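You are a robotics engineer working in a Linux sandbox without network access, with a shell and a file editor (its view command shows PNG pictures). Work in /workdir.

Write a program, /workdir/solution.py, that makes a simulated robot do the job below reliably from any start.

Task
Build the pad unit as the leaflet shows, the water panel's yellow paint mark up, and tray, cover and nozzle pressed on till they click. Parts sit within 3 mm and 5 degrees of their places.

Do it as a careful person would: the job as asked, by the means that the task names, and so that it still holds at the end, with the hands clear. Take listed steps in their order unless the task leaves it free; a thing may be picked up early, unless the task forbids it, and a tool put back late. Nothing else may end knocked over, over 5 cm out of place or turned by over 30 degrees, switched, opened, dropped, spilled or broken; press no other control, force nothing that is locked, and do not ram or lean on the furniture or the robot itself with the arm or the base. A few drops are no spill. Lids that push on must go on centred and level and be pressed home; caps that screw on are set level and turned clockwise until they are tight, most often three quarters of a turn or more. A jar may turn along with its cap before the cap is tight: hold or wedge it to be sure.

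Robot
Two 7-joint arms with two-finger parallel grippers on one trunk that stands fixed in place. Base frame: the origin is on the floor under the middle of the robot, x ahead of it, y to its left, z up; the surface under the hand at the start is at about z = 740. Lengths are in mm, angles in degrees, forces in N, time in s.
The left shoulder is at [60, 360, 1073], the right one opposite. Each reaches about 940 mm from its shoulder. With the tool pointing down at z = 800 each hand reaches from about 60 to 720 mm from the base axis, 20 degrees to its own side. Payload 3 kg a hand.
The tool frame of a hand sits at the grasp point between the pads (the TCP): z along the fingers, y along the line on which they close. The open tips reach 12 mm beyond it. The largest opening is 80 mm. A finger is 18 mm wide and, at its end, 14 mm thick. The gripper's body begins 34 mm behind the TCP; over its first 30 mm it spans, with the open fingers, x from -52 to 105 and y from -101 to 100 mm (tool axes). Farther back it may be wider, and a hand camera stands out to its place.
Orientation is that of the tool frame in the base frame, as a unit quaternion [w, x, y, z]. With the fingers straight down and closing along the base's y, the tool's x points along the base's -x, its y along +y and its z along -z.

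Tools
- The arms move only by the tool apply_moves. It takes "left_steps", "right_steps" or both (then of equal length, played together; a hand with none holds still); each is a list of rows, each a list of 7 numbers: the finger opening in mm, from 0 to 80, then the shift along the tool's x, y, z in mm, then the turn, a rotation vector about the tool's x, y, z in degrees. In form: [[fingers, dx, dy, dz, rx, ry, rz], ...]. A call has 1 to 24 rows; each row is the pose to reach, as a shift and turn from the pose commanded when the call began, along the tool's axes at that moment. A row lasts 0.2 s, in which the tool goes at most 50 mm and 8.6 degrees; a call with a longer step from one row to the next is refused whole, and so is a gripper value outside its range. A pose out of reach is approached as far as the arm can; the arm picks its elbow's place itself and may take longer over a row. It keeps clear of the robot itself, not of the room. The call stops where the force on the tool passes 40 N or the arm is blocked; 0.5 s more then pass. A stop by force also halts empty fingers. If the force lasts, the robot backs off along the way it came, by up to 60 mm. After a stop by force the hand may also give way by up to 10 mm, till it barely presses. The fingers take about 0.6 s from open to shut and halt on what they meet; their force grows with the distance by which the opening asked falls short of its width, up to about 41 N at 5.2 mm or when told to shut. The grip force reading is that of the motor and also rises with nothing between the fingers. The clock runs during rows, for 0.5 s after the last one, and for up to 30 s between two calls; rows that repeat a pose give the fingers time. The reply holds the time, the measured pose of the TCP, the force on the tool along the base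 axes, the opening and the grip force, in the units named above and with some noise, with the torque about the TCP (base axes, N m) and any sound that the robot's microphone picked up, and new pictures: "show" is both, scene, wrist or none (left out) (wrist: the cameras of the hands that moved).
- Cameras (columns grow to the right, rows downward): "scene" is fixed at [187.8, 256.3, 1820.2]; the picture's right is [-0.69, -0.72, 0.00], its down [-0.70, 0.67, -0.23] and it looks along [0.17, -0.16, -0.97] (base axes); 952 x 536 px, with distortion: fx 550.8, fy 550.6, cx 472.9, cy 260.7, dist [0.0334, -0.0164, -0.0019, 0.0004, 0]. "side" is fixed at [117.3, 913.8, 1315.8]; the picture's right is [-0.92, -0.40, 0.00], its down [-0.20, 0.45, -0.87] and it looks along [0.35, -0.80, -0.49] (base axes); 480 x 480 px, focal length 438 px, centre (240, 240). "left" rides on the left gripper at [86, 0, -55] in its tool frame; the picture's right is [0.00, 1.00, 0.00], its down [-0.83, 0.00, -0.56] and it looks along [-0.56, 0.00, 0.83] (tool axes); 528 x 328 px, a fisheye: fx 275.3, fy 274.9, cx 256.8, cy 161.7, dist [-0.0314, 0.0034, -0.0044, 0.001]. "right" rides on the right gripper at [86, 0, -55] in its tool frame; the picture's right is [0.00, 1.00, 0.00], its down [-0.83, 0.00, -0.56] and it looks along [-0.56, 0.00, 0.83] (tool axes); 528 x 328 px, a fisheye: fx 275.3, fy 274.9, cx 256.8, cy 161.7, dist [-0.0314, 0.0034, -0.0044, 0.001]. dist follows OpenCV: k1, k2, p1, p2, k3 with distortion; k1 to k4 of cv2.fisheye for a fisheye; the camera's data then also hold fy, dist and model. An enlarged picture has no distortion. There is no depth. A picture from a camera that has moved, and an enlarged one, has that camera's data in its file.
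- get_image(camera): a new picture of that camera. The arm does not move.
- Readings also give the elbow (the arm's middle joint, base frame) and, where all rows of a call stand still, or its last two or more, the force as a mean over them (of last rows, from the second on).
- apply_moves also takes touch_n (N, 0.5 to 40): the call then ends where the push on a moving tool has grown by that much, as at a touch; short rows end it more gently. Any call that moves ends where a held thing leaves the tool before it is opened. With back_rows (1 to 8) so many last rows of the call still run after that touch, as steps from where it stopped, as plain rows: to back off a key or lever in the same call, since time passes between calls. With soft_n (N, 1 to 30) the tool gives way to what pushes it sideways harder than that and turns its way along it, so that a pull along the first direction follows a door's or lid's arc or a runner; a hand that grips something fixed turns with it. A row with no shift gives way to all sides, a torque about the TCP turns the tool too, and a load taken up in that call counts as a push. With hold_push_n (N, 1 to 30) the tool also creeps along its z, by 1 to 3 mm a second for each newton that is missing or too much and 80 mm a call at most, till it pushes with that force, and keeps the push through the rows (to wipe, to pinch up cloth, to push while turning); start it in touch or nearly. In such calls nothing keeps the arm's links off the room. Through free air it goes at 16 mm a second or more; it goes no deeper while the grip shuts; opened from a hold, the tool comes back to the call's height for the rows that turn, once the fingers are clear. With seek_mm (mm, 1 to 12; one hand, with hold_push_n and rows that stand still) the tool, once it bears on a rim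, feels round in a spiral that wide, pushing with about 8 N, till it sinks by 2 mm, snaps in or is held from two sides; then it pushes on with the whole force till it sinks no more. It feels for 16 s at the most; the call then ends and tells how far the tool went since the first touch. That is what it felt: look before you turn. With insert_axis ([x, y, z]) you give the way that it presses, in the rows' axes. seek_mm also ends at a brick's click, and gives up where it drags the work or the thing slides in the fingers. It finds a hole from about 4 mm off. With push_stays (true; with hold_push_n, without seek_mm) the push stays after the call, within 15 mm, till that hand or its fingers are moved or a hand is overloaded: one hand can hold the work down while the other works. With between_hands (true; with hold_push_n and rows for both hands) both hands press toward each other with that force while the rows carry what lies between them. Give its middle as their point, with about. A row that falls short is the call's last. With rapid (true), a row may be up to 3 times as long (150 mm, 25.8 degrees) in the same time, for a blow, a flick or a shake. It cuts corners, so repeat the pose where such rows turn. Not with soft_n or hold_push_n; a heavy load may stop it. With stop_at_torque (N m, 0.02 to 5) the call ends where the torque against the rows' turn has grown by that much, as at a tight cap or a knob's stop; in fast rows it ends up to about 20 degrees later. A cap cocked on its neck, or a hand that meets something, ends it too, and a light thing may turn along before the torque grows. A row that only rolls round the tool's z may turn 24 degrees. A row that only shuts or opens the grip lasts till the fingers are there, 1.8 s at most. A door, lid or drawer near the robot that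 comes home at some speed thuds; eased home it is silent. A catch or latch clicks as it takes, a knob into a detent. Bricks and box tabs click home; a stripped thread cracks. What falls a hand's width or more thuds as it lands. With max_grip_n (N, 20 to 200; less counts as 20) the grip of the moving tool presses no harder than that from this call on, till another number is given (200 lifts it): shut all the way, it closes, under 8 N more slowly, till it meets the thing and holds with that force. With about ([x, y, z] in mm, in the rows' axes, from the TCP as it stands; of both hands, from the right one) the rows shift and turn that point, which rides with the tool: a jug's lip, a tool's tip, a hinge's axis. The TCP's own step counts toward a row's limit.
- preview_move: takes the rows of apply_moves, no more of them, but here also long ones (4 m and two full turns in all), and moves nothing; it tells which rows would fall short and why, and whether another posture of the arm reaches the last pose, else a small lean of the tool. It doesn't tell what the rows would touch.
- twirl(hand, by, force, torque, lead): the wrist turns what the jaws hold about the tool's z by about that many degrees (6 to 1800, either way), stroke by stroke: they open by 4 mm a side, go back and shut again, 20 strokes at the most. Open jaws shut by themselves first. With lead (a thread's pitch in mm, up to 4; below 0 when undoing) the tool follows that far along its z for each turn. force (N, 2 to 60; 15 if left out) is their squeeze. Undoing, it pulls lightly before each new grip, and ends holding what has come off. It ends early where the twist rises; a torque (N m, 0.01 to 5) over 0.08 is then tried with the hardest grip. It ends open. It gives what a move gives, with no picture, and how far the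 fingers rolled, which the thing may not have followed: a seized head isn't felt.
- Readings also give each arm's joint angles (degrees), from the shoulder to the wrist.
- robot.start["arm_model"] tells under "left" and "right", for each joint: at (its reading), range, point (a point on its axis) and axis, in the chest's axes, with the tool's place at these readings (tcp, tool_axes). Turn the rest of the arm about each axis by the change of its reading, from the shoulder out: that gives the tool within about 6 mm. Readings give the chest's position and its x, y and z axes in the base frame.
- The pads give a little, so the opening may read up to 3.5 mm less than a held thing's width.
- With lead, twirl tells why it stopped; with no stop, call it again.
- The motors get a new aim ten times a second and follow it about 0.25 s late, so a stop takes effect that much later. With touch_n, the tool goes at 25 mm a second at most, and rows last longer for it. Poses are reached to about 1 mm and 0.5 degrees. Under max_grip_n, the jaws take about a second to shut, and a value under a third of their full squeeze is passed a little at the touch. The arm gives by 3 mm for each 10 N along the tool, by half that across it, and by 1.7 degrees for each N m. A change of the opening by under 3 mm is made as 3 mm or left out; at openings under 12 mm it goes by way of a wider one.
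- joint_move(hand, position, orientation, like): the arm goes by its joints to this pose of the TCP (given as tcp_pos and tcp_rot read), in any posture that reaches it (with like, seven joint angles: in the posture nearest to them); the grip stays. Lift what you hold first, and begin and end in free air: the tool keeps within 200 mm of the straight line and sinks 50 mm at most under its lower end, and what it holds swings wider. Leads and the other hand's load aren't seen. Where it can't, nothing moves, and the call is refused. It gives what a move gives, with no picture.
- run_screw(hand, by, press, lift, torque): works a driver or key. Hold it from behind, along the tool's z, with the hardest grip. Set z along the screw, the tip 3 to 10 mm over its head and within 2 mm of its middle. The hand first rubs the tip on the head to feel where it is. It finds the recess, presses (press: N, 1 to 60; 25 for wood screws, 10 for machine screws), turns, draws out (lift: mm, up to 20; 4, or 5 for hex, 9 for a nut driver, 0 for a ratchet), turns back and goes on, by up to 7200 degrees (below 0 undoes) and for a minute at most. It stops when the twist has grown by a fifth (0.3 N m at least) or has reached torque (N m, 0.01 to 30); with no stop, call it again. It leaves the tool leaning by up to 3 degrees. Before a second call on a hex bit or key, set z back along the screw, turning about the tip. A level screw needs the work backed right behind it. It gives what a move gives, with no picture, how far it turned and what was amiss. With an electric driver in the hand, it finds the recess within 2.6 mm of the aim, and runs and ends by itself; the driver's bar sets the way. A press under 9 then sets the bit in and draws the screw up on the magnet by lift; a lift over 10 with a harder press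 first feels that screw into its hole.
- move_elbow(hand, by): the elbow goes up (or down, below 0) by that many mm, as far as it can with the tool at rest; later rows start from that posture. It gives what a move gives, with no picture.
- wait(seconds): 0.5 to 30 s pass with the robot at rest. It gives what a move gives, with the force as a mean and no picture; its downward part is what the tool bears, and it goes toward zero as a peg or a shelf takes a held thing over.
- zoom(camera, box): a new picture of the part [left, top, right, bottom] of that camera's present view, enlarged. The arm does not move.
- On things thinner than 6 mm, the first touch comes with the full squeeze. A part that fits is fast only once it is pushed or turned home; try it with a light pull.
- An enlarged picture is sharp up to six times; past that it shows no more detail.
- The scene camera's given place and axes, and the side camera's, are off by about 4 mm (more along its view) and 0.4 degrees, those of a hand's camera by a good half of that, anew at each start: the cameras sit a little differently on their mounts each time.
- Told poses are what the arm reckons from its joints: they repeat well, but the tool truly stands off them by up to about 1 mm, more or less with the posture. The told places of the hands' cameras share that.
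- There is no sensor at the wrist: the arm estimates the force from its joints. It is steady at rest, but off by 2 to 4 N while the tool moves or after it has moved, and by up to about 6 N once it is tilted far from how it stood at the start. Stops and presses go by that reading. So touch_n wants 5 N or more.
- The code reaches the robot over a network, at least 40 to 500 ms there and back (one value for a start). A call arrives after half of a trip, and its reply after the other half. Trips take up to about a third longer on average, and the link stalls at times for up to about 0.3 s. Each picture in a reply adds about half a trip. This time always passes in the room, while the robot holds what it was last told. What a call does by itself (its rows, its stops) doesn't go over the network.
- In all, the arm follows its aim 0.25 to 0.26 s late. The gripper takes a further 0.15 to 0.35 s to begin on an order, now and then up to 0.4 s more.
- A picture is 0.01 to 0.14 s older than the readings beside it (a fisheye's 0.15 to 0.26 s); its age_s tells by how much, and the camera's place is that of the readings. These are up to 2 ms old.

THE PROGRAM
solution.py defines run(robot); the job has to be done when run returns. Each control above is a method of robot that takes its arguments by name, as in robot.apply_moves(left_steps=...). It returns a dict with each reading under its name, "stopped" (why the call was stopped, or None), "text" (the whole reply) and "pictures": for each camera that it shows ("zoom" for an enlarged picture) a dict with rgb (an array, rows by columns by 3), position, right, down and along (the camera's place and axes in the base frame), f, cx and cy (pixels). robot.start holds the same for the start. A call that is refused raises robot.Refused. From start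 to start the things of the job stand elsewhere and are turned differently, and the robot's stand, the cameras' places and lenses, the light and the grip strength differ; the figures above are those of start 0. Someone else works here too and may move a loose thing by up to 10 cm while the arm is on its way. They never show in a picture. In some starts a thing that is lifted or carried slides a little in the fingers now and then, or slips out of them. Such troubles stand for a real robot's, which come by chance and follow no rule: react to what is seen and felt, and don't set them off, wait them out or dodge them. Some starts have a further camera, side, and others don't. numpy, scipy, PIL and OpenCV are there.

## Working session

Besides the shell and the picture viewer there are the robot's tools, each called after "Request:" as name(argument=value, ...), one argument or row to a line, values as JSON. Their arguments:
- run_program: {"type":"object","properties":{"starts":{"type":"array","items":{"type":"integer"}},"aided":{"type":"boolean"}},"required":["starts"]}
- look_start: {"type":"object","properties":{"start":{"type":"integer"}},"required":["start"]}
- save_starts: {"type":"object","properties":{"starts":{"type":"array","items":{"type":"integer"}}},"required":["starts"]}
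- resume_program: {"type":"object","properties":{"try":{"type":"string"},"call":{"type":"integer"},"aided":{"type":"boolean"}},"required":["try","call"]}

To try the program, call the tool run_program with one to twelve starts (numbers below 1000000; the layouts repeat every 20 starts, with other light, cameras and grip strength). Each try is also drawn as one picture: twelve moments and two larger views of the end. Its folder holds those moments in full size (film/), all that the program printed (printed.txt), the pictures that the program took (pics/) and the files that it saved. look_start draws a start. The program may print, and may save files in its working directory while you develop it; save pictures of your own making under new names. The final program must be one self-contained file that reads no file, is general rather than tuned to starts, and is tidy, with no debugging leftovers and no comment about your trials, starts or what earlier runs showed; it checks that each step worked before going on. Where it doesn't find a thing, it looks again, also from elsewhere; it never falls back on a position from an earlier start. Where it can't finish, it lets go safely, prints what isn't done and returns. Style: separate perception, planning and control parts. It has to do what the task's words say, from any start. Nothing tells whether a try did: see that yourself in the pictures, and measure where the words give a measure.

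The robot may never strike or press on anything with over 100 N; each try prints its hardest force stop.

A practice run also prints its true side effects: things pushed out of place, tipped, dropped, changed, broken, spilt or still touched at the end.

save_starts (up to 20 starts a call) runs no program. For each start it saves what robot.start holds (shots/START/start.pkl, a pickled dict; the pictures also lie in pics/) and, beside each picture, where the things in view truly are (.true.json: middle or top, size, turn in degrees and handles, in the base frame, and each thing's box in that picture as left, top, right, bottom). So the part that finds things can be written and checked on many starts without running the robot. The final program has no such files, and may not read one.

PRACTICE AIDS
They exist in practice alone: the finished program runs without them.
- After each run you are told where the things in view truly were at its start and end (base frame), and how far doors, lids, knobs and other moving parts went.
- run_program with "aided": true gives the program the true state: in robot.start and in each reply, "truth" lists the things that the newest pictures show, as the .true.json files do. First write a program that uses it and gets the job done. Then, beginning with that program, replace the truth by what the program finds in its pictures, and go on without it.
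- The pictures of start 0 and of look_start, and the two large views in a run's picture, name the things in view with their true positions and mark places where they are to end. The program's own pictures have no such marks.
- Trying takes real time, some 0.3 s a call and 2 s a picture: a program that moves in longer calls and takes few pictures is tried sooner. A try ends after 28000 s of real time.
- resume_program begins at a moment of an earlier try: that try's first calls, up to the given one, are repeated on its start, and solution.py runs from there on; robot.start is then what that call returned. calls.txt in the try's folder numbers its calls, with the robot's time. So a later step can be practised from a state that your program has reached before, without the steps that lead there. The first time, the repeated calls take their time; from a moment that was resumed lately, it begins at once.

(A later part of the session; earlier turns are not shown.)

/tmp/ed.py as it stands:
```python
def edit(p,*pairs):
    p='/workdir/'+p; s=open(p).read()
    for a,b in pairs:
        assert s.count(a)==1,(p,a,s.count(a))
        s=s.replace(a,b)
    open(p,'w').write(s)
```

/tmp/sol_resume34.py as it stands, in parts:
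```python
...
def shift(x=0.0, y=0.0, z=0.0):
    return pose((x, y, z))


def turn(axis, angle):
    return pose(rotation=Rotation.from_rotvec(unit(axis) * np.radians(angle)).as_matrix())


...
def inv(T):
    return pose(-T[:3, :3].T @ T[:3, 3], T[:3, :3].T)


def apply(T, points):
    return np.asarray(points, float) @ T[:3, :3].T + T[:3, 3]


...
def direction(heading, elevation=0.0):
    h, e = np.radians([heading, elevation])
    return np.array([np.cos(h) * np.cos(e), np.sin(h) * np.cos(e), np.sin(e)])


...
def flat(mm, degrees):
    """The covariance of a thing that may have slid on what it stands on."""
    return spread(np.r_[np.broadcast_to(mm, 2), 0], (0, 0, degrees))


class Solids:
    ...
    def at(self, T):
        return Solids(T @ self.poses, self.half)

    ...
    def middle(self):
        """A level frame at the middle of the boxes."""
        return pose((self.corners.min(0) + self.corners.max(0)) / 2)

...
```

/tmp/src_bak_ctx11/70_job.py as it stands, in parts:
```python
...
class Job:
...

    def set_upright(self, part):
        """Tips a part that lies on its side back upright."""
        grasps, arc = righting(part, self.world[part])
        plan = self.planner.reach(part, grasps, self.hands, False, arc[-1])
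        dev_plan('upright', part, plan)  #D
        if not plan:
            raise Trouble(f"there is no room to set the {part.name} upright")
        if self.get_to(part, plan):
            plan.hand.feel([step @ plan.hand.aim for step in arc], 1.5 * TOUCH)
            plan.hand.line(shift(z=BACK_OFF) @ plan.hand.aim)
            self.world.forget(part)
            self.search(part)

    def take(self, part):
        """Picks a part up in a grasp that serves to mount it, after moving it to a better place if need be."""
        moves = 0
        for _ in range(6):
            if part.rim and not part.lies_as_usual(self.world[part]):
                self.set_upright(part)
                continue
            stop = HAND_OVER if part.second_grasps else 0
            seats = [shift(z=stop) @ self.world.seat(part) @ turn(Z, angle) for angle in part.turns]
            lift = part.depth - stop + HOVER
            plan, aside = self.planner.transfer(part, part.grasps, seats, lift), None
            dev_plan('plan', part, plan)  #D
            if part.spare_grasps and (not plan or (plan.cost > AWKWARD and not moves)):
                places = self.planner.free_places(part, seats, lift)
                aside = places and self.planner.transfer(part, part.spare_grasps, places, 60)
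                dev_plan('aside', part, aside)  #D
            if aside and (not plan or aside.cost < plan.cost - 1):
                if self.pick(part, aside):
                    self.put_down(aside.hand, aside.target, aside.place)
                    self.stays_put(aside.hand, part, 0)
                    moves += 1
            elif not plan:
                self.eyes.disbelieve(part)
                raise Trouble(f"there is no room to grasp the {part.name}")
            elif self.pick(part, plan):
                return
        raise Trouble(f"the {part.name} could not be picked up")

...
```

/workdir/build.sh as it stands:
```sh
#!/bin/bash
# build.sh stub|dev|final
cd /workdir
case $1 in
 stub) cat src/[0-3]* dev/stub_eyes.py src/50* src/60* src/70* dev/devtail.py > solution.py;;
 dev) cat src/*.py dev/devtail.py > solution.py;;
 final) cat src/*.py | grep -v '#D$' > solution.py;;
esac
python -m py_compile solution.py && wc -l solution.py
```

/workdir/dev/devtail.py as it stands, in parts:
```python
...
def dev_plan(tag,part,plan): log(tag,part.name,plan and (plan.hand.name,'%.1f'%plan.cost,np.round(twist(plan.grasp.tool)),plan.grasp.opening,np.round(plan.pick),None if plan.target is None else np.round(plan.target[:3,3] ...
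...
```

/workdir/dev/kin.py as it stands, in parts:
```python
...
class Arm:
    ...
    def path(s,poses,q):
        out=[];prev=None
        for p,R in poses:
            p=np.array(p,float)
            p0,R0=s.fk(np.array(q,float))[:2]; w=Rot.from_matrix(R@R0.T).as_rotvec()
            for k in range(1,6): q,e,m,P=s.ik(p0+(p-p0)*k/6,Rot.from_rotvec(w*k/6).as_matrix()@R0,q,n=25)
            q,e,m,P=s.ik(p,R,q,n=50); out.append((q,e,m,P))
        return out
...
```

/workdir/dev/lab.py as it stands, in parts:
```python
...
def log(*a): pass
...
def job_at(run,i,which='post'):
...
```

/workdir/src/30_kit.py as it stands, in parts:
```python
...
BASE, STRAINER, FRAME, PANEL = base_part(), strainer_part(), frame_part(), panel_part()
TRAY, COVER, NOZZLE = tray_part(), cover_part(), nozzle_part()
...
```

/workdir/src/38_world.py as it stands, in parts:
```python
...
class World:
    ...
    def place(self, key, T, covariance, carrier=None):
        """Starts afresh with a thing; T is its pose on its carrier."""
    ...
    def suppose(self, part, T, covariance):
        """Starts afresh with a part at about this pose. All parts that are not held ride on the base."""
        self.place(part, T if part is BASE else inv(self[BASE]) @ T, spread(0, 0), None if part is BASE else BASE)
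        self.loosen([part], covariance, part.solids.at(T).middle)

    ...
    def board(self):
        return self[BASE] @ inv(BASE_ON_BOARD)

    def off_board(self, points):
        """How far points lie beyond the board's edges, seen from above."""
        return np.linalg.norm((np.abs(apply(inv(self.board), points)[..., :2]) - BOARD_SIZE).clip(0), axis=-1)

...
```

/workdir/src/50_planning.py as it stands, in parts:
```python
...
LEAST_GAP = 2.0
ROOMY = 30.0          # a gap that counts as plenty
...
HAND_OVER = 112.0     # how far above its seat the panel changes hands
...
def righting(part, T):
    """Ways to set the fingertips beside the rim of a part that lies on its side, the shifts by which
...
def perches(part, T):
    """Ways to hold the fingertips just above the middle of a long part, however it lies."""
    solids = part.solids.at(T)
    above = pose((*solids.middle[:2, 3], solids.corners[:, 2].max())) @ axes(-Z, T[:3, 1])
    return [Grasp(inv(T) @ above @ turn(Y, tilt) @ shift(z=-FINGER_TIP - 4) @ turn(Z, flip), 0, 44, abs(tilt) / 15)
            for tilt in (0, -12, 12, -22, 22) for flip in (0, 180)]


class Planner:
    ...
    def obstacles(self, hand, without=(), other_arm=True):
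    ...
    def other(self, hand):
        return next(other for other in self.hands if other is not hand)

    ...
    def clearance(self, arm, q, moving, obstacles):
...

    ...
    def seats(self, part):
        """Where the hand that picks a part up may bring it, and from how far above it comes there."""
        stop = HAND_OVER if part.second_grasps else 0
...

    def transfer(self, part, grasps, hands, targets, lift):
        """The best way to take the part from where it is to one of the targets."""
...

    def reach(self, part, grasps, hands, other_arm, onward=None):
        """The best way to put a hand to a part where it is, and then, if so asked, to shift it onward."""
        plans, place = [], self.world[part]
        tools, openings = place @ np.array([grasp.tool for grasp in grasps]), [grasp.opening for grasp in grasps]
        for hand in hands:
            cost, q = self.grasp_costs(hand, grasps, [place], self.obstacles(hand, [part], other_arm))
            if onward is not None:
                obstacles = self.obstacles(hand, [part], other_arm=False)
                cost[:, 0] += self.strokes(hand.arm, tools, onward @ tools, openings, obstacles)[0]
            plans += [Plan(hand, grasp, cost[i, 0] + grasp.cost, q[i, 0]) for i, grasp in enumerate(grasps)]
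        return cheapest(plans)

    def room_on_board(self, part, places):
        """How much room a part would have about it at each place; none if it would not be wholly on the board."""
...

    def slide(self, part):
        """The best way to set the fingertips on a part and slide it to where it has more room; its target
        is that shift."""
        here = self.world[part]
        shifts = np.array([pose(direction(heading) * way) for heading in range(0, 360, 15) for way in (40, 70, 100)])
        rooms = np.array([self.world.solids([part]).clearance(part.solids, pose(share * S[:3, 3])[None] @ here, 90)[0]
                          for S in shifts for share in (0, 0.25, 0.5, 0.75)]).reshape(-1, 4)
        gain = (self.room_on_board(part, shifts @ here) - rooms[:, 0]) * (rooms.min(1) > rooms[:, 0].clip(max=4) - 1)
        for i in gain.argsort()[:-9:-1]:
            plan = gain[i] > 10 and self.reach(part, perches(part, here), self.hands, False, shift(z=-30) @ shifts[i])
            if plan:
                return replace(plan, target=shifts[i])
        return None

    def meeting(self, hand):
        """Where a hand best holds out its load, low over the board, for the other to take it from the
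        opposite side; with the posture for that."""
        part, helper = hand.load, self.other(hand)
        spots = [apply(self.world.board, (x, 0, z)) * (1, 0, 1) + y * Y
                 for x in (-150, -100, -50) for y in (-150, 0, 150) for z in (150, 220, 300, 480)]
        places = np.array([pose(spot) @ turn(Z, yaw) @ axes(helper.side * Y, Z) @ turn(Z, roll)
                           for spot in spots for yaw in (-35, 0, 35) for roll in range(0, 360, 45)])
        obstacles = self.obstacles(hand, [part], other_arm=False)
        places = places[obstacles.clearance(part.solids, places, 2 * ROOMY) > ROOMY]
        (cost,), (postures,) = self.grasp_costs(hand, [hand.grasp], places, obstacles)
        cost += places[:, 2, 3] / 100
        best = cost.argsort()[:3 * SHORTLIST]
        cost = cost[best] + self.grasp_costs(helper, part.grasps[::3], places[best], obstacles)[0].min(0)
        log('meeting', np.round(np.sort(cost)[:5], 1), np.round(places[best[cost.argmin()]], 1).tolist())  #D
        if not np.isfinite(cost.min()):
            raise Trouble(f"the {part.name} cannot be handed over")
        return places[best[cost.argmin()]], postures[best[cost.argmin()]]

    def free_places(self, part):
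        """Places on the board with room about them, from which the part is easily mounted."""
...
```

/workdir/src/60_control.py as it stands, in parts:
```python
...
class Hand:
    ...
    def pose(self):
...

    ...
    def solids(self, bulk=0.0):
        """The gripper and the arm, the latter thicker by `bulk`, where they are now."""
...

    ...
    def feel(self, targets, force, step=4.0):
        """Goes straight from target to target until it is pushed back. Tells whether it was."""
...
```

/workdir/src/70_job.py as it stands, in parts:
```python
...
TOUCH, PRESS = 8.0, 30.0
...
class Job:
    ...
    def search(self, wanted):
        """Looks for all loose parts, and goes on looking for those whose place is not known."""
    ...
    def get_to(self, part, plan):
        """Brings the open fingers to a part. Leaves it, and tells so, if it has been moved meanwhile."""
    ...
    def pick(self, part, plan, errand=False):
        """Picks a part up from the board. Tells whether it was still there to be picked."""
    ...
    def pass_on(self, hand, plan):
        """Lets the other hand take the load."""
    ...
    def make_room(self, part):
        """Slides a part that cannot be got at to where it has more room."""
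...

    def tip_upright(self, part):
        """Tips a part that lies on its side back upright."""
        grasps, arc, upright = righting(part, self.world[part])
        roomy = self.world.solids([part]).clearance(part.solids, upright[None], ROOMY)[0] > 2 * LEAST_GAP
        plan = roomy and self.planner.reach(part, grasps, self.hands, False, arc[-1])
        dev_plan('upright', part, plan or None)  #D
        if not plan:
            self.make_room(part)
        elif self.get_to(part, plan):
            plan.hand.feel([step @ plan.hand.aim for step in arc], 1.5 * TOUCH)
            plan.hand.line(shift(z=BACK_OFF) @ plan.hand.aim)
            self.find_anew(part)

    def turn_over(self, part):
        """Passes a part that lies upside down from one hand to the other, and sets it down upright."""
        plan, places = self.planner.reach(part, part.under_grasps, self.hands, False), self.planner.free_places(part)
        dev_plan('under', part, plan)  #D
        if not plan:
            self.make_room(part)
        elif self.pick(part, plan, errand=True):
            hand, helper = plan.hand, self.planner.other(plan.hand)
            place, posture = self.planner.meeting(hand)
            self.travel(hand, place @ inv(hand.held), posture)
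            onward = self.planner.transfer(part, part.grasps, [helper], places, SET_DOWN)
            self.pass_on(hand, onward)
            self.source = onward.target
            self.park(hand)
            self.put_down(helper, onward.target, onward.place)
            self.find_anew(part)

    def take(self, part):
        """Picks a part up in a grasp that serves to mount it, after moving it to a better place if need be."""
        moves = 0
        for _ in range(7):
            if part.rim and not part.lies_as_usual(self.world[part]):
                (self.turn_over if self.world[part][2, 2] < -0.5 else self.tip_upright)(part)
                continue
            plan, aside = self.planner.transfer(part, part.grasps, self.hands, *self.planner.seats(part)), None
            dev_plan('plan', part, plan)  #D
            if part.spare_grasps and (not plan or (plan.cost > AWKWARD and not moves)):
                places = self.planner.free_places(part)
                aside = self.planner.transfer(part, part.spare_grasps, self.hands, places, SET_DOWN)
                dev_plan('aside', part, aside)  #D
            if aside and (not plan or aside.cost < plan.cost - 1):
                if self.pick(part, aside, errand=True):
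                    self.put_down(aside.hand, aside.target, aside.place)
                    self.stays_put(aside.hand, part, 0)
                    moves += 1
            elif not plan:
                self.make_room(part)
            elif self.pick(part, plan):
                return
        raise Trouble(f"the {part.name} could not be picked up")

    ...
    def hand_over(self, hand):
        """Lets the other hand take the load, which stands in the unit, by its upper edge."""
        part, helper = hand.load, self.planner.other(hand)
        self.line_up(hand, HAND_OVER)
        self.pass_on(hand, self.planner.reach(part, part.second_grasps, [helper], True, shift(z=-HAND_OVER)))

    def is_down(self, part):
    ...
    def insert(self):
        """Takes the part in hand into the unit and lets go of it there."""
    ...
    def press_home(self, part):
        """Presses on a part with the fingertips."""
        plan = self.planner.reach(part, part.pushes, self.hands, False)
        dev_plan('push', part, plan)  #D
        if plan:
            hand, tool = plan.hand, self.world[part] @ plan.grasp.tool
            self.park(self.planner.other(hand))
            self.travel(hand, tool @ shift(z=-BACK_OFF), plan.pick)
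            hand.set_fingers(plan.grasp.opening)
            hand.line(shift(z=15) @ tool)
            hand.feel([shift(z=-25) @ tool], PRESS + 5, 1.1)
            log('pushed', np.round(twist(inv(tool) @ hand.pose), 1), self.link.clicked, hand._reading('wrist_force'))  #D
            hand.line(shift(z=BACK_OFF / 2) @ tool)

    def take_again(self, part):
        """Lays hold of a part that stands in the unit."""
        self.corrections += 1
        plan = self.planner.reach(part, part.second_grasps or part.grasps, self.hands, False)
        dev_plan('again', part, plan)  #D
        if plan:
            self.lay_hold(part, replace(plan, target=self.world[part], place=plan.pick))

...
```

Request:
resume_program(
  try="035_start90",
  call=303,
  aided=true,
)

```text
start 90: the program ran to its end; ended at 770 s after 270 calls; force stops 0; side effects: none; picture: runs/036_start90/film.png
truly, at the start (base frame, mm): drain strainer middle [514.0, -214.0, 764.0], turned 37.0 degrees; short pad frame middle [579.0, 307.0, 780.0], turned -90.0 degrees; small water panel middle [580.0, -330.0, 878.0], turned -32.0 degrees; black water tray middle [480.0, -15.0, 777.0], turned -90.0 degrees; splash cover middle [605.0, 307.0, 765.0], turned 0.0 degrees; feed nozzle middle [600.0, -259.0, 762.0], turned -70.0 degrees; drain base middle [640.0, -15.0, 804.0], turned -90.0 degrees; pad kit board middle [580.0, 30.0, 761.0], turned -90.0 degrees; pad leaflet middle [944.0, 179.0, 873.0], turned -74.0 degrees; red plug middle [674.0, 488.0, 747.0], turned -90.0 degrees
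truly, at the end (base frame, mm): drain strainer middle [640.0, -14.0, 770.0], turned 91.0 degrees; short pad frame middle [639.0, -14.0, 933.0], turned -90.0 degrees; small water panel middle [640.0, -14.0, 938.0], turned -90.0 degrees; black water tray middle [639.0, -14.0, 1065.0], turned -90.0 degrees; splash cover middle [639.0, -14.0, 1096.0], turned -90.0 degrees; feed nozzle middle [639.0, -14.0, 1117.0], turned 90.0 degrees
The pad unit is built.
```

```bash
cd /workdir && export OMP_NUM_THREADS=1 && grep -E "TROUBLE|TEXT|slide|upright|plan |aim reset|FINAL|tray 0\.[6-9]" runs/036_start90/log.txt | cut -c1-200 | head -40; ./build.sh dev && python dev/resume.py 035_start97 92 tray
```

```text
 30   416 #32 identify l tray 0.72 d3.8/1.4 T-B[ 1.  -0.7  0.9] y-88.0 t76
 30   416 #33 identify l tray 0.74 d3.8/1.4 T-B[ 1.  -0.7  0.9] y-88.0 t76
 30   416 upright tray None
 30   416 slide tray ('right', '5.1', array([  53.,   -1.,   -6.,   -0., -116.,   -0.]), 44, array([ 37.,  16.,   0., 125., -14.,  29.,  46.]), array([-97.,  26.,   0.]))
 37   434 #34 follow 0.83:21*,0.83:16,0.85:11 r tray 0.83 d0.9/0.1 T-B[ 0.4 -0.   0.7] y-88.0 t76
 42   443 #35 follow 0.79:26*,0.82:20,0.82:14 r tray 0.79 d0.2/0.1 T-B[0.5 0.1 0.7] y-88.0 t76
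 45   454 aim reset right apply_moves [-4.1  0.3  1.  -0.  -0.2  0. ]
 46   456 aim reset right apply_moves [ 4.3 -0.2  4.9 -0.   0.2  0. ]
 61   464 #50 identify s tray 0.73 d4.7/1.0 T-B[-1.8  0.8  1.1] y-87.0 t76
 61   464 #51 identify s tray 0.71 d4.7/1.0 T-B[-1.8  0.8  1.1] y-87.0 t76
 61   464 upright tray ('right', '3.5', array([-30.,   0.,  19., 143.,   0., 110.]), 44, array([ 46.,  11.,   0., 132.,  -1.,  36.,  43.]), None)
 65   476 #52 follow 0.76:22*,0.76:18,0.76:13 r tray 0.76 d0.6/0.1 T-B[-1.4  0.5  0.8] y-87.0 t76
 70   485 #53 follow 0.75:24*,0.75:17,0.75:11 r tray 0.75 d0.1/0.0 T-B[-1.3  0.5  0.9] y-87.0 t76
 83   505 #56 identify s tray 0.75 d6.3/2.8 T-B[-0.9  0.2  0.1] y-87.0 t0
 83   505 #57 identify s tray 0.70 d6.3/2.8 T-B[-0.8  0.2  0.1] y-87.0 t0
 83   505 plan tray ('left', '5.3', array([  0.,  20.,   1., 127., 127.,   0.]), 80, array([ 36.,  16.,   0., 128.,  -0.,  35., -51.]), array([ 640.,  -14., 1090.]))
 88   515 #58 follow 0.83:24*,0.83:18,0.83:12 l tray 0.83 d0.2/0.1 T-B[-0.9  0.   0.1] y-87.0 t0
 92   521 #59 follow 0.72:11*,0.72:5,0.70:-1 l tray 0.72 d0.2/0.0 T-B[-0.9 -0.2  0.1] y-87.0 t0
 98   530 #60 follow 0.77:3*,0.78:-3,0.78:-10 l tray 0.77 d0.7/0.4 T-B[-0.1 -0.   0.3] y-87.0 t0
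103   536 #61 follow 0.46:-10,0.78:-3*,0.78:-9 l tray 0.78 d3.3/4.0 T-B[-0.5 -0.6  0.6] y-90.0 t4; frame 0.00 d0.0/0.0 T-B[1.2 0.2 0.1] y-90.0 t0; base 0.00 d0.0/0.0 T-B[-0.3 -0.6 -0.2] y-90.0 t0
112   540 #62 follow 0.74:38*,0.75:28,0.76:21 lrrrsss tray 0.74 d1.3/0.3 T-B[-0.3 -0.1  1.6] y-90.0 t4; frame 0.76 d1.2/0.1 T-B[ 0.  -0.2  0. ] y-90.0 t0; base 0.75 d0.6/0.1 T-B[-0.6 -1.2 -0.2] y-90.0
120   548 #63 follow 0.70:47*,0.68:33,0.74:32 lrrsss tray 0.70 d0.4/0.1 T-B[-0.3  0.9  1.2] y-90.0 t0; frame 0.78 d0.1/0.0 T-B[ 0.1 -0.2 -0. ] y-90.0 t0; base 0.73 d0.0/0.0 T-B[-0.6 -1.1 -0.2] y-90.0 
128   554 #64 follow 0.75:55*,0.76:44,0.76:38 lrrsss tray 0.75 d0.1/0.0 T-B[0.2 0.2 0.9] y-90.0 t0; frame 0.76 d0.1/0.0 T-B[ 0.1 -0.2 -0.1] y-90.0 t0; base 0.75 d0.1/0.0 T-B[-0.5 -1.1 -0.2] y-90.0 t0
130   566 TEXT ['heard: snap']
141   571 #65 follow 0.74:45,0.78:66*,0.78:60 llrrrsss tray 0.78 d2.3/1.0 T-B[-0.1  0.7  0.3] y-90.0 t0; frame 0.75 d0.5/0.0 T-B[-0.4  0.4 -0.1] y-90.0 t0; base 0.71 d0.4/0.0 T-B[-0.6 -0.7 -0.2] y-90.
141   571   > FINAL True tray off [-0.1 -0.4 -0.1  0.1  0.3  0.3] doubt [0.14 0.08 0.21]
147   582 plan cover ('left', '7.1', array([  0.,   0.,  -3., 127., 127.,   0.]), 45, array([  6.,  20.,  -0., 128.,  -0.,  33.,   6.]), array([ 640.,  -13., 1110.]))
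166   612 #71 follow 0.00:1,0.77:-4*,0.76:-11 l cover 0.77 d3.6/0.3 T-B[-0.8 -1.2 -0.1] y-90.0 t0; tray 0.80 d0.2/0.0 T-B[-0.1  0.3  0.2] y-90.0 t0; frame 0.00 d0.2/0.0 T-B[-0.2  0.4 -0.1] y-90.0 t0
175   619 #72 follow 0.82:21*,0.82:12,0.83:1 lrrsss cover 0.82 d1.5/0.2 T-B[-0.4  0.2 -0. ] y-90.0 t0; tray 0.79 d0.6/0.2 T-B[-0.7  0.7  0.2] y-90.0 t0; frame 0.75 d0.4/0.1 T-B[-0.5  0.9 -0.1] y-90.0 
182   625 #73 follow 0.84:39*,0.84:27,0.84:20 lrsss cover 0.84 d0.2/0.1 T-B[-0.7  0.5 -0.1] y-90.0 t0; tray 0.80 d0.1/0.0 T-B[-0.6  0.7  0.2] y-90.0 t0; frame 0.77 d0.1/0.0 T-B[-0.4  0.9 -0. ] y-90.0 
184   635 TEXT ['heard: snap']
194   640 #74 follow 0.85:64,0.87:71*,0.87:65 llrrsss cover 0.87 d1.6/0.3 T-B[-1.  -0.3  0.3] y-90.0 t0; tray 0.83 d0.6/0.0 T-B[-1.  -0.1  0.2] y-90.0 t0; frame 0.72 d0.5/0.0 T-B[-1.   0.2 -0.1] y-90.
194   640   > FINAL True cover off [-0.1  0.3 -0.1 -0.  -0.2 -0. ] doubt [0.14 0.12 0.21]
201   656 plan nozzle None
227   700 plan nozzle ('right', '6.9', array([  3.,   0.,  22.,  -0., -90.,  -0.]), 30.5, array([ 42.,  18.,   0., 134.,  -0.,  29.,  22.]), array([ 639.,  -14., 1110.]))
250   737 #85 follow 0.85:18*,0.85:13,0.85:6 ls nozzle 0.85 d0.4/0.3 T-B[0.2 0.  0.5] y90.0 t1; cover 0.76 d0.3/0.0 T-B[-0.2 -0.1  0.3] y-90.0 t0; tray 0.81 d0.2/0.0 T-B[-0.4 -0.1  0.2] y-90.0 t0
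255   742 #86 follow 0.84:32*,0.84:23,0.85:17 lrs nozzle 0.84 d0.3/0.2 T-B[-0.4  0.7  0.5] y90.0 t1; cover 0.82 d0.1/0.0 T-B[-0.3 -0.1  0.3] y-90.0 t0; tray 0.87 d0.2/0.0 T-B[-0.5 -0.1  0.2] y-90.0 t0
257   752 TEXT ['heard: snap']
263   757 #87 follow 0.81:43*,0.79:42,0.79:35 lrs nozzle 0.81 d1.0/0.4 T-B[-0.7  0.1  1. ] y90.0 t1; cover 0.84 d0.1/0.0 T-B[-0.3 -0.2  0.2] y-90.0 t0; tray 0.86 d0.0/0.0 T-B[-0.5 -0.1  0.2] y-90.0 t0
263   757   > FINAL True nozzle off [-0.4  0.2 -1.3 -0.4  0.9 -0.1] doubt [0.2  0.26 0.17]
2589 solution.py
```

Request:
resume_program(
  try="035_start97",
  call=377,
  aided=true,
)

```text
start 97: the program ran to its end; ended at 932 s after 242 calls; force stops 0; side effects: none; picture: runs/037_start97/film.png
truly, at the start (base frame, mm): drain strainer middle [496.0, -321.0, 764.0], turned -108.0 degrees; short pad frame middle [579.0, 207.0, 780.0], turned -90.0 degrees; small water panel middle [580.0, -430.0, 878.0], turned -32.0 degrees; black water tray middle [475.0, -92.0, 777.0], turned -122.0 degrees; splash cover middle [605.0, 207.0, 765.0], turned 0.0 degrees; feed nozzle middle [617.0, -379.0, 762.0], turned -120.0 degrees; drain base middle [640.0, -115.0, 804.0], turned -90.0 degrees; pad kit board middle [580.0, -70.0, 761.0], turned -90.0 degrees; pad leaflet middle [901.0, 147.0, 873.0], turned -89.0 degrees
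truly, at the end (base frame, mm): drain strainer middle [639.0, -115.0, 770.0], turned -73.0 degrees; short pad frame middle [639.0, -117.0, 933.0], turned -90.0 degrees; small water panel middle [639.0, -116.0, 938.0], turned -90.0 degrees; black water tray middle [639.0, -117.0, 1065.0], turned -90.0 degrees; splash cover middle [639.0, -117.0, 1096.0], turned -90.0 degrees; feed nozzle middle [639.0, -117.0, 1117.0], turned 78.0 degrees
The pad unit is built.
```

```bash
cd /workdir && grep -E "TROUBLE|TEXT|slide|under|second|meeting|grip |plan |aim reset|FINAL|tray 0\.[6-9]" runs/037_start97/log.txt | cut -c1-170 | head -32; tail -3 runs/037_start97/printed.txt
```

```text
  8   541 #8 identify s tray 0.75 d6.1/0.2 T-B[-0.   0.4 -0.6] y-103.0 t180
  8   541 #9 identify s tray 0.74 d6.1/0.2 T-B[-0.   0.4 -0.6] y-103.0 t180
  8   541 under tray ('left', '4.0', array([  0., -20., -35.,  -9.,   9.,  90.]), 61, array([ 50.,  36.,   0.,  96., -11.,  55., -45.]), None)
 13   556 #10 follow 0.81:5*,0.82:-0,0.79:-7 l tray 0.81 d0.2/0.2 T-B[-0.1  0.2 -0.6] y-103.0 t180
 18   565 #11 follow 0.74:0*,0.75:-5,0.75:-10 l tray 0.74 d0.1/0.0 T-B[-0.2  0.2 -0.6] y-103.0 t180
 20   569 grip left tray 45.6 39.6 [ 0.4 -0.6  1.2]
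 24   574 #12 follow 0.73:-2*,0.75:-7,0.78:-14 l tray 0.73 d0.5/0.2 T-B[ 0.5  0.3 -0.6] y-103.0 t180
 24   574 meeting [12.9 12.9 12.9 12.9 13. ] [[0.0, -1.0, 0.0, 479.5], [0.0, 0.0, -1.0, 150.0], [1.0, 0.0, 0.0, 902.4], [0.0, 0.0, 0.0, 1.0]]
 28   583 second tray ('right', '5.0', array([  0., -20.,   1., 127., 127.,   0.]), 80, array([ 29.,  31.,   0., 125., 117.,  79., -69.]), array([ 500., -311.,  802.]))
 36   591 #13 follow 0.81:18*,0.83:10,0.84:3 lrs tray 0.81 d1.1/0.3 T-B[-0.4 -0.5  0. ] y0.0 t90
 39   601 grip right tray 70.0 39.0 [-2.6  0.1  1.4]
 49   617 #14 follow 0.79:-2*,0.77:-3,0.78:-8 r tray 0.79 d3.4/2.9 T-B[-1.3  0.2 -1. ] y77.0 t3
 59   630 #17 identify s tray 0.80 d9.1/0.2 T-B[-0.6 -1.   0.3] y77.0 t0
 59   630 #18 identify s tray 0.73 d9.1/0.2 T-B[-0.6 -0.9  0.3] y77.0 t0
 59   630 plan tray ('right', '6.0', array([   0.,  -20.,    1.,  127., -127.,    0.]), 80, array([ 78.,   9., -67., 147.,  17.,  31., 100.]), array([ 640., -115., 1090.]
 64   640 #19 follow 0.82:19*,0.79:13,0.80:8 r tray 0.82 d0.3/0.1 T-B[-0.8 -0.7  0.2] y77.0 t0
 68   647 #20 follow 0.80:12*,0.79:5,0.80:-1 r tray 0.80 d0.1/0.0 T-B[-0.8 -0.8  0.2] y77.0 t0
 70   651 grip right tray 70.0 39.0 [-1.7 -0.9  0.8]
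 74   656 #21 follow 0.78:6*,0.78:-0,0.79:-8 r tray 0.78 d0.4/0.3 T-B[-0.  -0.7 -0.1] y77.0 t0
 80   667 #22 follow 0.00:0,0.73:-5*,0.74:-10 r tray 0.73 d5.2/6.8 T-B[ 0.1  1.7 -1. ] y-90.0 t7; frame 0.00 d0.0/0.0 T-B[ 0.1  0.1 -0.3] y-90.0 t0; base 0.00 d0.0/0.0 T-
 87   675 #23 follow 0.77:31*,0.78:21,0.78:13 llrs tray 0.77 d1.6/0.3 T-B[ 0.4 -0.  -1.5] y-90.0 t7; frame 0.73 d1.5/0.1 T-B[-0.4  1.4 -0.2] y-90.0 t0; base 0.70 d1.1/0.0
 94   682 #24 follow 0.71:38*,0.71:25,0.71:18 llrrs tray 0.71 d0.3/0.1 T-B[ 0.7 -0.5 -1.7] y-90.0 t1; frame 0.75 d0.3/0.0 T-B[-0.5  1.5 -0.1] y-90.0 t0; base 0.66 d0.1/0.
100   688 #25 follow 0.72:29*,0.72:17,0.69:8 lrrs tray 0.72 d0.2/0.1 T-B[ 0.3 -0.5 -1.1] y-90.0 t1; frame 0.73 d0.2/0.0 T-B[-0.6  1.5 -0.1] y-90.0 t0; base 0.68 d0.1/0.0 
102   700 TEXT ['heard: snap']
111   706 #26 follow 0.76:34,0.76:41*,0.76:31 lllrrs tray 0.76 d1.7/0.6 T-B[ 0.4 -0.8 -1.8] y-90.0 t0; frame 0.69 d1.1/0.1 T-B[-0.7  0.6 -0.2] y-90.0 t0; base 0.67 d0.1/0
111   706   > FINAL True tray off [-0.9  1.3  1.9  0.1  0.5  0.1] doubt [0.23 0.18 0.39]
117   718 plan cover ('right', '8.2', array([   0.,    0.,   -3.,  127., -127.,   -0.]), 45, array([  46.,   60.,    0.,   56.,   -0.,   64., -134.]), array([ 641., -117.
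130   742 grip right cover 26.2 39.5 [-1.8 -0.1  1.4]
146   763 #33 follow 0.81:20*,0.83:11,0.84:4 llrs cover 0.81 d0.4/0.1 T-B[-0.   0.5 -0.4] y-90.0 t0; tray 0.71 d0.2/0.1 T-B[-0.1 -0.5  0.1] y-90.0 t0; frame 0.80 d0.3/0.0
151   769 #34 follow 0.84:19*,0.84:8,0.84:-1 lrs cover 0.84 d0.5/0.1 T-B[-0.2  0.5  0. ] y-90.0 t0; tray 0.67 d0.3/0.1 T-B[-0.1 -0.4 -0. ] y-90.0 t0; frame 0.81 d0.3/0.1 
153   779 TEXT ['heard: snap']
162   784 #35 follow 0.84:67*,0.84:66,0.84:57 lllrrs cover 0.84 d1.0/0.1 T-B[-0.5 -0.3  0. ] y-90.0 t0; tray 0.78 d0.7/0.0 T-B[-0.4 -0.7 -0.3] y-90.0 t0; frame 0.80 d0.7/
The pad unit is built.
```

View /workdir/runs/037_start97/film.png

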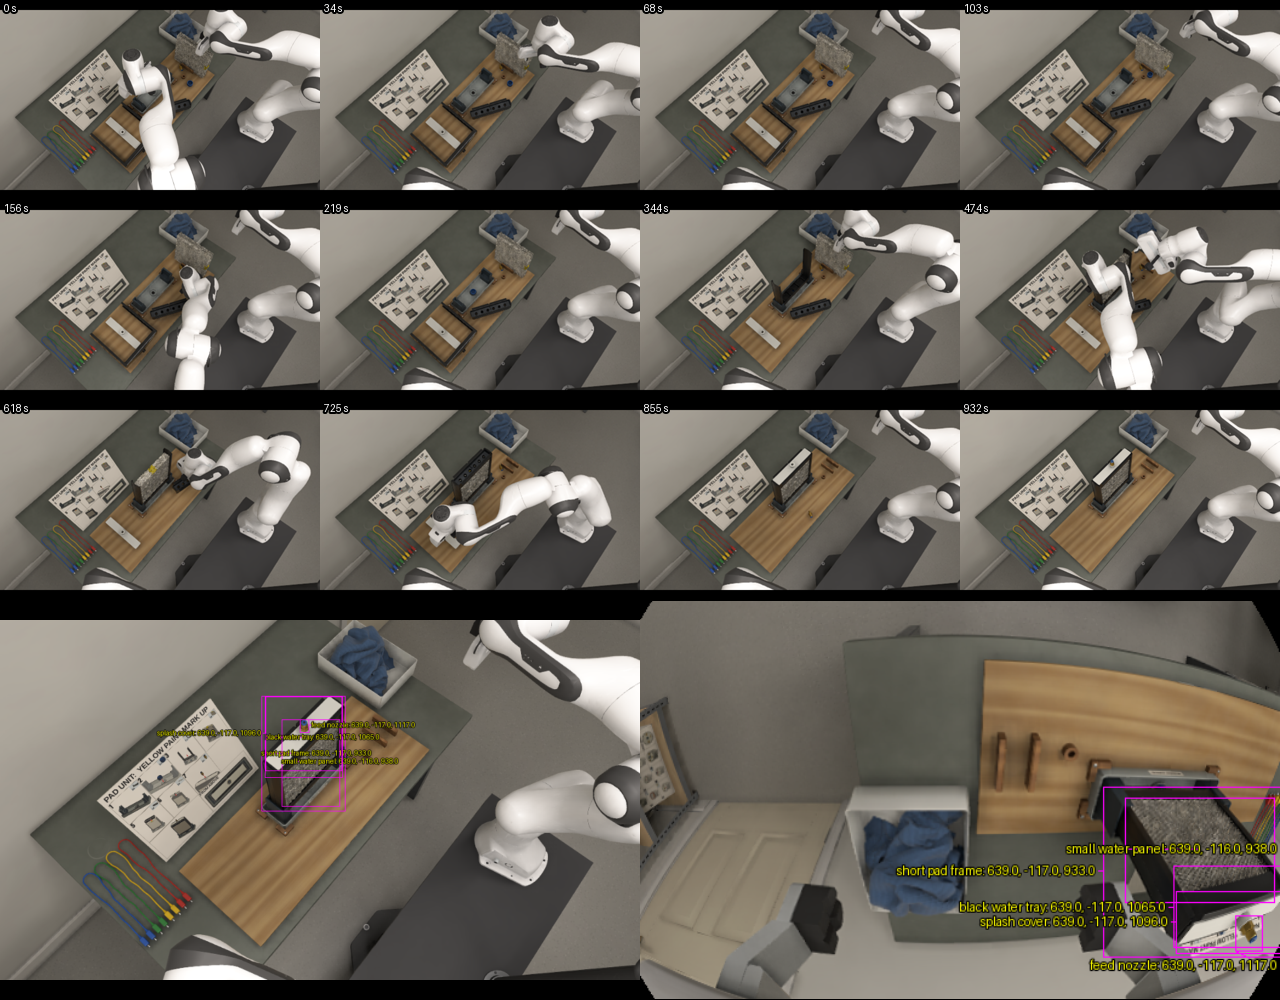

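```bash
cd /workdir && export OMP_NUM_THREADS=1 && grep "END base" runs/037_start97/log.txt runs/036_start90/log.txt | cut -c1-220; cat > /tmp/mc2.py <<'EOF'
exec(open('dev/lab.py').read())
import re
rng=np.random.default_rng(int(sys.argv[1])); part=TRAY; N=int(sys.argv[2])
seen=set(); runs=[]
for run in sorted(glob.glob('runs/03[0-5]_*'))[::-1]:
    s=int(run.split('start')[1])%20
    if s not in seen and os.path.exists(run+'/dev.pkl') and 'plan tray' in open(run+'/log.txt').read(): seen.add(s); runs.append(run)
def chain(job):
    W,P=job.world,job.planner; steps=[]
    for _ in range(6):
        T=W[part]
        if T[2,2]<-0.5:
            plan=P.reach(part,part.under_grasps,job.hands,False); places=P.free_places(part)
            if plan:
                h=plan.hand; h.load,h.grasp=part,plan.grasp
                try: place,q=P.meeting(h)
                except Trouble: h.load=None; return steps+['NOMEET']
                W.suppose(part,place,flat(1,1)); on=P.transfer(part,part.grasps,[P.other(h)],places,60); h.load=None
                if not on: return steps+['NOONWARD%d'%len(places)]
                steps.append('turn@%d'%place[2,3]); W.suppose(part,on.target,flat(1,1)); continue
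        elif T[2,2]<0.9:
            g,arc,up=righting(part,T)
            if W.solids([part]).clearance(part.solids,up[None],30)[0]>4 and P.reach(part,g,job.hands,False,arc[-1]):
                steps.append('tip'+('' if W.off_board(apply(up,part.feet)).max()==0 else '(edge %d)'%W.off_board(up[:3,3]))); W.suppose(part,up,flat(1,1)); continue
        else:
            if P.transfer(part,part.grasps,job.hands,*P.seats(part)): return steps+['ok']
            a=P.transfer(part,part.spare_grasps,job.hands,P.free_places(part),60)
            if a: steps.append('aside'); W.suppose(part,a.target,flat(1,1)); continue
        s=P.slide(part)
        if not s: return steps+['NOSLIDE']
        steps.append('slide'); W.suppose(part,s.target@T,flat(1,1))
    return steps+['LOOP']
for run in runs[int(sys.argv[1])%2::2]:
    last=None
    for l in open(run+'/log.txt'):
        m=re.search(r' #(\d+) ',l)
        if m: last=int(m[1])
        if ' plan tray' in l: break
    job=job_at(run[5:],last); W=job.world; T0=W[part]; n=0
    while n<N:
        k=n%3; yaw=np.degrees(np.arctan2(-T0[0,1],T0[1,1]))+rng.normal(0,15)+180*rng.integers(2)
        T=shift(*(T0[:2,3]+rng.normal((30,0),(45,35))),W.board[2,3])@turn(Z,yaw)@part.rests[k]
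        b=apply(inv(W.board),part.solids.at(T).middle[:3,3])
        if abs(b[0])>150 or W.solids([part]).clearance(part.solids,T[None],30)[0]<0.3: continue
        W.suppose(part,T,flat(1,1)); n+=1
        print(run[5:],'base %d'%W[BASE][0,3],k,np.round(b[:2]),int(yaw)%360,' '.join(chain(job)),flush=True)
EOF
(timeout 550 python /tmp/mc2.py 0 9 > /tmp/mc2_0.txt 2>&1 & timeout 550 python /tmp/mc2.py 1 9 > /tmp/mc2_1.txt 2>&1; wait); cat /tmp/mc2_?.txt | wc -l; cat /tmp/mc2_?.txt | sed -E 's/.*\] [0-9]+ //' | sort | uniq -c | sort -rn; cat /tmp/mc2_?.txt | grep -v "ok$" | head -30
```

```text
runs/037_start97/log.txt:241   931 END base [ 640. -115.  804.] strainer [ -1.   0. -34.] frame [ -1.  -2. 129.] panel [ -1.  -1. 134.] tray [ -1.  -2. 261.] cover [ -1.  -2. 292.] nozzle [ -1.  -2. 313.]
runs/036_start90/log.txt:269   770 END base [640. -15. 804.] strainer [  0.   1. -34.] frame [ -1.   1. 129.] panel [  0.   1. 134.] tray [ -1.   1. 261.] cover [ -1.   1. 292.] nozzle [ -1.   1. 313.]
180
     49 ok
     36 turn@902 ok
     17 tip ok
     12 turn@901 ok
     12 NOSLIDE
     11 tip(edge 0) ok
      8 slide turn@902 ok
      8 aside ok
      6 tip aside ok
      5 slide tip ok
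      4 slide turn@901 ok
      3 tip(edge 7) ok
      3 slide ok
      2 tip(edge 1) ok
      2 slide NOSLIDE
      1 tip(edge 4) ok
      1 slide tip aside ok
035_start99 base 490 2 [-69. -25.] 199 slide NOSLIDE
035_start97 base 639 2 [-128.   41.] 141 NOSLIDE
035_start95 base 590 2 [-96. -79.] 158 NOSLIDE
035_start93 base 490 2 [-93. -73.] 207 NOSLIDE
035_start91 base 489 2 [-90. -84.] 215 NOSLIDE
033_start81 base 590 2 [-104.  -99.] 202 NOSLIDE
032_start89 base 490 2 [-100.   -8.] 163 NOSLIDE
035_start98 base 589 2 [-103.  -29.] 180 slide NOSLIDE
035_start98 base 589 2 [-96. -84.] 192 NOSLIDE
035_start96 base 490 2 [-91.  -0.] 156 NOSLIDE
035_start92 base 490 2 [-102.  -69.] 143 NOSLIDE
035_start100 base 489 2 [-77. -69.] 153 NOSLIDE
033_start85 base 540 2 [-109.  -93.] 219 NOSLIDE
033_start62 base 640 2 [-100.  -29.] 212 NOSLIDE
```

```bash
cd /workdir && export OMP_NUM_THREADS=1 && cat > /tmp/e3.py <<'EOF'
import sys,re; sys.path.insert(0,'dev'); from ed import edit
s=open('src/50_planning.py').read()
a=s.index("    def slide(self, part):"); b=s.index("    def meeting(self, hand):")
s=s[:a]+'''    def handling(self, part, place):
        """The best way to put a hand to a part that lies so: to lift it, or if it lies on its side, to tip it."""
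        if abs(place[2, 2]) > 0.9:
            return self.reach(part, place, part.grasps if place[2, 2] > 0 else part.under_grasps, self.hands)
        grasps, arc, upright = righting(part, place)
        if self.room_on_board(part, upright[None])[0] > 2 * LEAST_GAP:
            return self.reach(part, place, grasps, self.hands, arc[-1])
        return None

    def slide(self, part):
        """The best way to set the fingertips on a part and slide it to where it can be handled. The plan's
        target is that shift."""
        here, others, options = self.world[part], self.world.solids([part]), []
        for heading, length in itertools.product(range(0, 360, 20), (40, 80, 130, 190, 250)):
            path = np.array([pose(direction(heading) * way) for way in np.linspace(0, length, 13)])
            gaps = others.clearance(part.solids, path @ here, 2 * LEAST_GAP)
            if gaps.min() > gaps[0] - 1 and self.room_on_board(part, path[-1:] @ here)[0] > 10:
                if onward := self.handling(part, path[-1] @ here):
                    options.append((onward.cost + length / 100, path[-1]))
        for _, move in sorted(options, key=lambda option: option[0]):
            if plan := self.reach(part, here, perches(part, here), self.hands, shift(z=-30) @ move):
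                return replace(plan, target=move)
        return None

'''+s[b:]
open('src/50_planning.py','w').write(s)
edit('src/50_planning.py',
('''    def reach(self, part, grasps, hands, other_arm, onward=None):
        """The best way to put a hand to a part where it is, and then, if so asked, to shift it onward."""
        plans, place = [], self.world[part]
''','''    def reach(self, part, place, grasps, hands, onward=None):
        """The best way to put a hand to a part at a place, and then, if so asked, to shift it onward.

        The other arm is taken to make way, unless it holds the part."""
        plans = []
'''),
("""self.obstacles(hand, [part], other_arm))
            if onward""","""self.obstacles(hand, [part], self.other(hand).load))
            if onward"""),
)
edit('src/70_job.py',
('''        """Tips a part that lies on its side back upright."""
        grasps, arc, upright = righting(part, self.world[part])
        roomy = self.world.solids([part]).clearance(part.solids, upright[None], ROOMY)[0] > 2 * LEAST_GAP
        plan = roomy and self.planner.reach(part, grasps, self.hands, False, arc[-1])
        dev_plan('upright', part, plan or None)  #D
        if not plan:
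            self.make_room(part)
        elif self.get_to(part, plan):
            plan.hand.feel([step @ plan.hand.aim for step in arc], 1.5 * TOUCH)
''','''        """Tips a part that lies on its side back upright."""
        if self.get_to(part, plan):
            plan.hand.feel([step @ plan.hand.aim for step in righting(part, self.world[part])[1]], 1.5 * TOUCH)
'''),
("def tip_upright(self, part):","def tip_upright(self, part, plan):"),
("def turn_over(self, part):","def turn_over(self, part, plan):"),
('''        plan, places = self.planner.reach(part, part.under_grasps, self.hands, False), self.planner.free_places(part)
        dev_plan('under', part, plan)  #D
        if not plan:
            self.make_room(part)
        elif self.pick(part, plan, errand=True):
''','''        places = self.planner.free_places(part)
        if self.pick(part, plan, errand=True):
'''),
('''    def take(self, part):
''','''    def set_upright(self, part):
        """Does the next thing toward setting a fallen part upright."""
        plan = self.planner.handling(part, self.world[part])
        dev_plan('upright', part, plan)  #D
        if not plan:
            self.make_room(part)
        elif self.world[part][2, 2] < 0:
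            self.turn_over(part, plan)
        else:
            self.tip_upright(part, plan)

    def take(self, part):
'''),
("                (self.turn_over if self.world[part][2, 2] < -0.5 else self.tip_upright)(part)\n","                self.set_upright(part)\n"),
("""        self.pass_on(hand, self.planner.reach(part, part.second_grasps, [helper], True, shift(z=-HAND_OVER)))
""","""        plan = self.planner.reach(part, self.world[part], part.second_grasps, [helper], shift(z=-HAND_OVER))
        self.pass_on(hand, plan)
"""),
("self.planner.reach(part, part.pushes, self.hands, False)","self.planner.reach(part, self.world[part], part.pushes, self.hands)"),
("self.planner.reach(part, part.second_grasps or part.grasps, self.hands, False)","self.planner.reach(part, self.world[part], part.second_grasps or part.grasps, self.hands)"))
s=open('/tmp/mc2.py').read()
s=s.replace("plan=P.reach(part,part.under_grasps,job.hands,False)","plan=P.handling(part,T)").replace("if W.solids([part]).clearance(part.solids,up[None],30)[0]>4 and P.reach(part,g,job.hands,False,arc[-1]):","if P.handling(part,T):")
s=s.replace("s=P.slide(part)","t=time.time(); s=P.slide(part); t=time.time()-t").replace("steps.append('slide')","steps.append('slide%d/%ds'%(round(np.linalg.norm(s.target[:3,3])),5*round(t/5)))")
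open('/tmp/mc2.py','w').write(s)
EOF
python /tmp/e3.py && grep -n "reach(" src/*.py | cut -c1-150; (timeout 550 python /tmp/mc2.py 0 9 > /tmp/mc2_0.txt 2>&1 & timeout 550 python /tmp/mc2.py 1 9 > /tmp/mc2_1.txt 2>&1; wait); cat /tmp/mc2_?.txt | wc -l; cat /tmp/mc2_?.txt | sed -E 's/.*\] [0-9]+ //; s/@90./ /' | sort | uniq -c | sort -rn; cat /tmp/mc2_?.txt | grep -v "ok$" | head -30
```

```text
src/50_planning.py:172:    def reach(self, part, place, grasps, hands, onward=None):
src/50_planning.py:195:            return self.reach(part, place, part.grasps if place[2, 2] > 0 else part.under_grasps, self.hands)
src/50_planning.py:198:            return self.reach(part, place, grasps, self.hands, arc[-1])
src/50_planning.py:212:            if plan := self.reach(part, here, perches(part, here), self.hands, shift(z=-30) @ move):
src/70_job.py:323:        plan = self.planner.reach(part, self.world[part], part.second_grasps, [helper], shift(z=-HAND_OVER))
src/70_job.py:402:        plan = self.planner.reach(part, self.world[part], part.pushes, self.hands)
src/70_job.py:417:        plan = self.planner.reach(part, self.world[part], part.second_grasps or part.grasps, self.hands)
180
     49 ok
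     48 turn  ok
     22 NOSLIDE
     12 tip ok
      9 slide40/0s turn  ok
      8 aside ok
      7 slide80/0s tip ok
      6 tip aside ok
      5 slide40/0s tip ok
      5 slide40/0s tip aside ok
      3 slide80/0s turn  ok
      3 slide80/0s ok
      2 slide130/0s tip ok
      1 slide40/0s tip slide80/0s ok
035_start99 base 490 2 [-69. -25.] 199 NOSLIDE
035_start99 base 490 2 [-146.  -29.] 41 NOSLIDE
035_start97 base 639 2 [-128.   41.] 141 NOSLIDE
035_start97 base 639 2 [-100.  -19.] 335 NOSLIDE
035_start95 base 590 2 [-96. -79.] 158 NOSLIDE
035_start93 base 490 2 [-93. -73.] 207 NOSLIDE
035_start91 base 489 2 [-98. -23.] 330 NOSLIDE
035_start91 base 489 2 [-90. -84.] 215 NOSLIDE
035_start44 base 539 2 [-78. -99.] 6 NOSLIDE
035_start44 base 539 2 [ -85. -109.] 9 NOSLIDE
033_start87 base 590 2 [-87. -78.] 338 NOSLIDE
033_start81 base 590 2 [-104.  -99.] 202 NOSLIDE
032_start89 base 490 2 [-100.   -8.] 163 NOSLIDE
035_start98 base 589 2 [ -91. -100.] 9 NOSLIDE
035_start98 base 589 2 [-96. -84.] 192 NOSLIDE
035_start96 base 490 2 [-91.  -0.] 156 NOSLIDE
035_start94 base 589 2 [-135.  -93.] 17 NOSLIDE
035_start92 base 490 2 [-116.  -45.] 334 NOSLIDE
035_start92 base 490 2 [-102.  -69.] 143 NOSLIDE
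035_start100 base 489 2 [-77. -69.] 153 NOSLIDE
033_start85 base 540 2 [-109.  -93.] 219 NOSLIDE
033_start62 base 640 2 [-100.  -29.] 212 NOSLIDE
```

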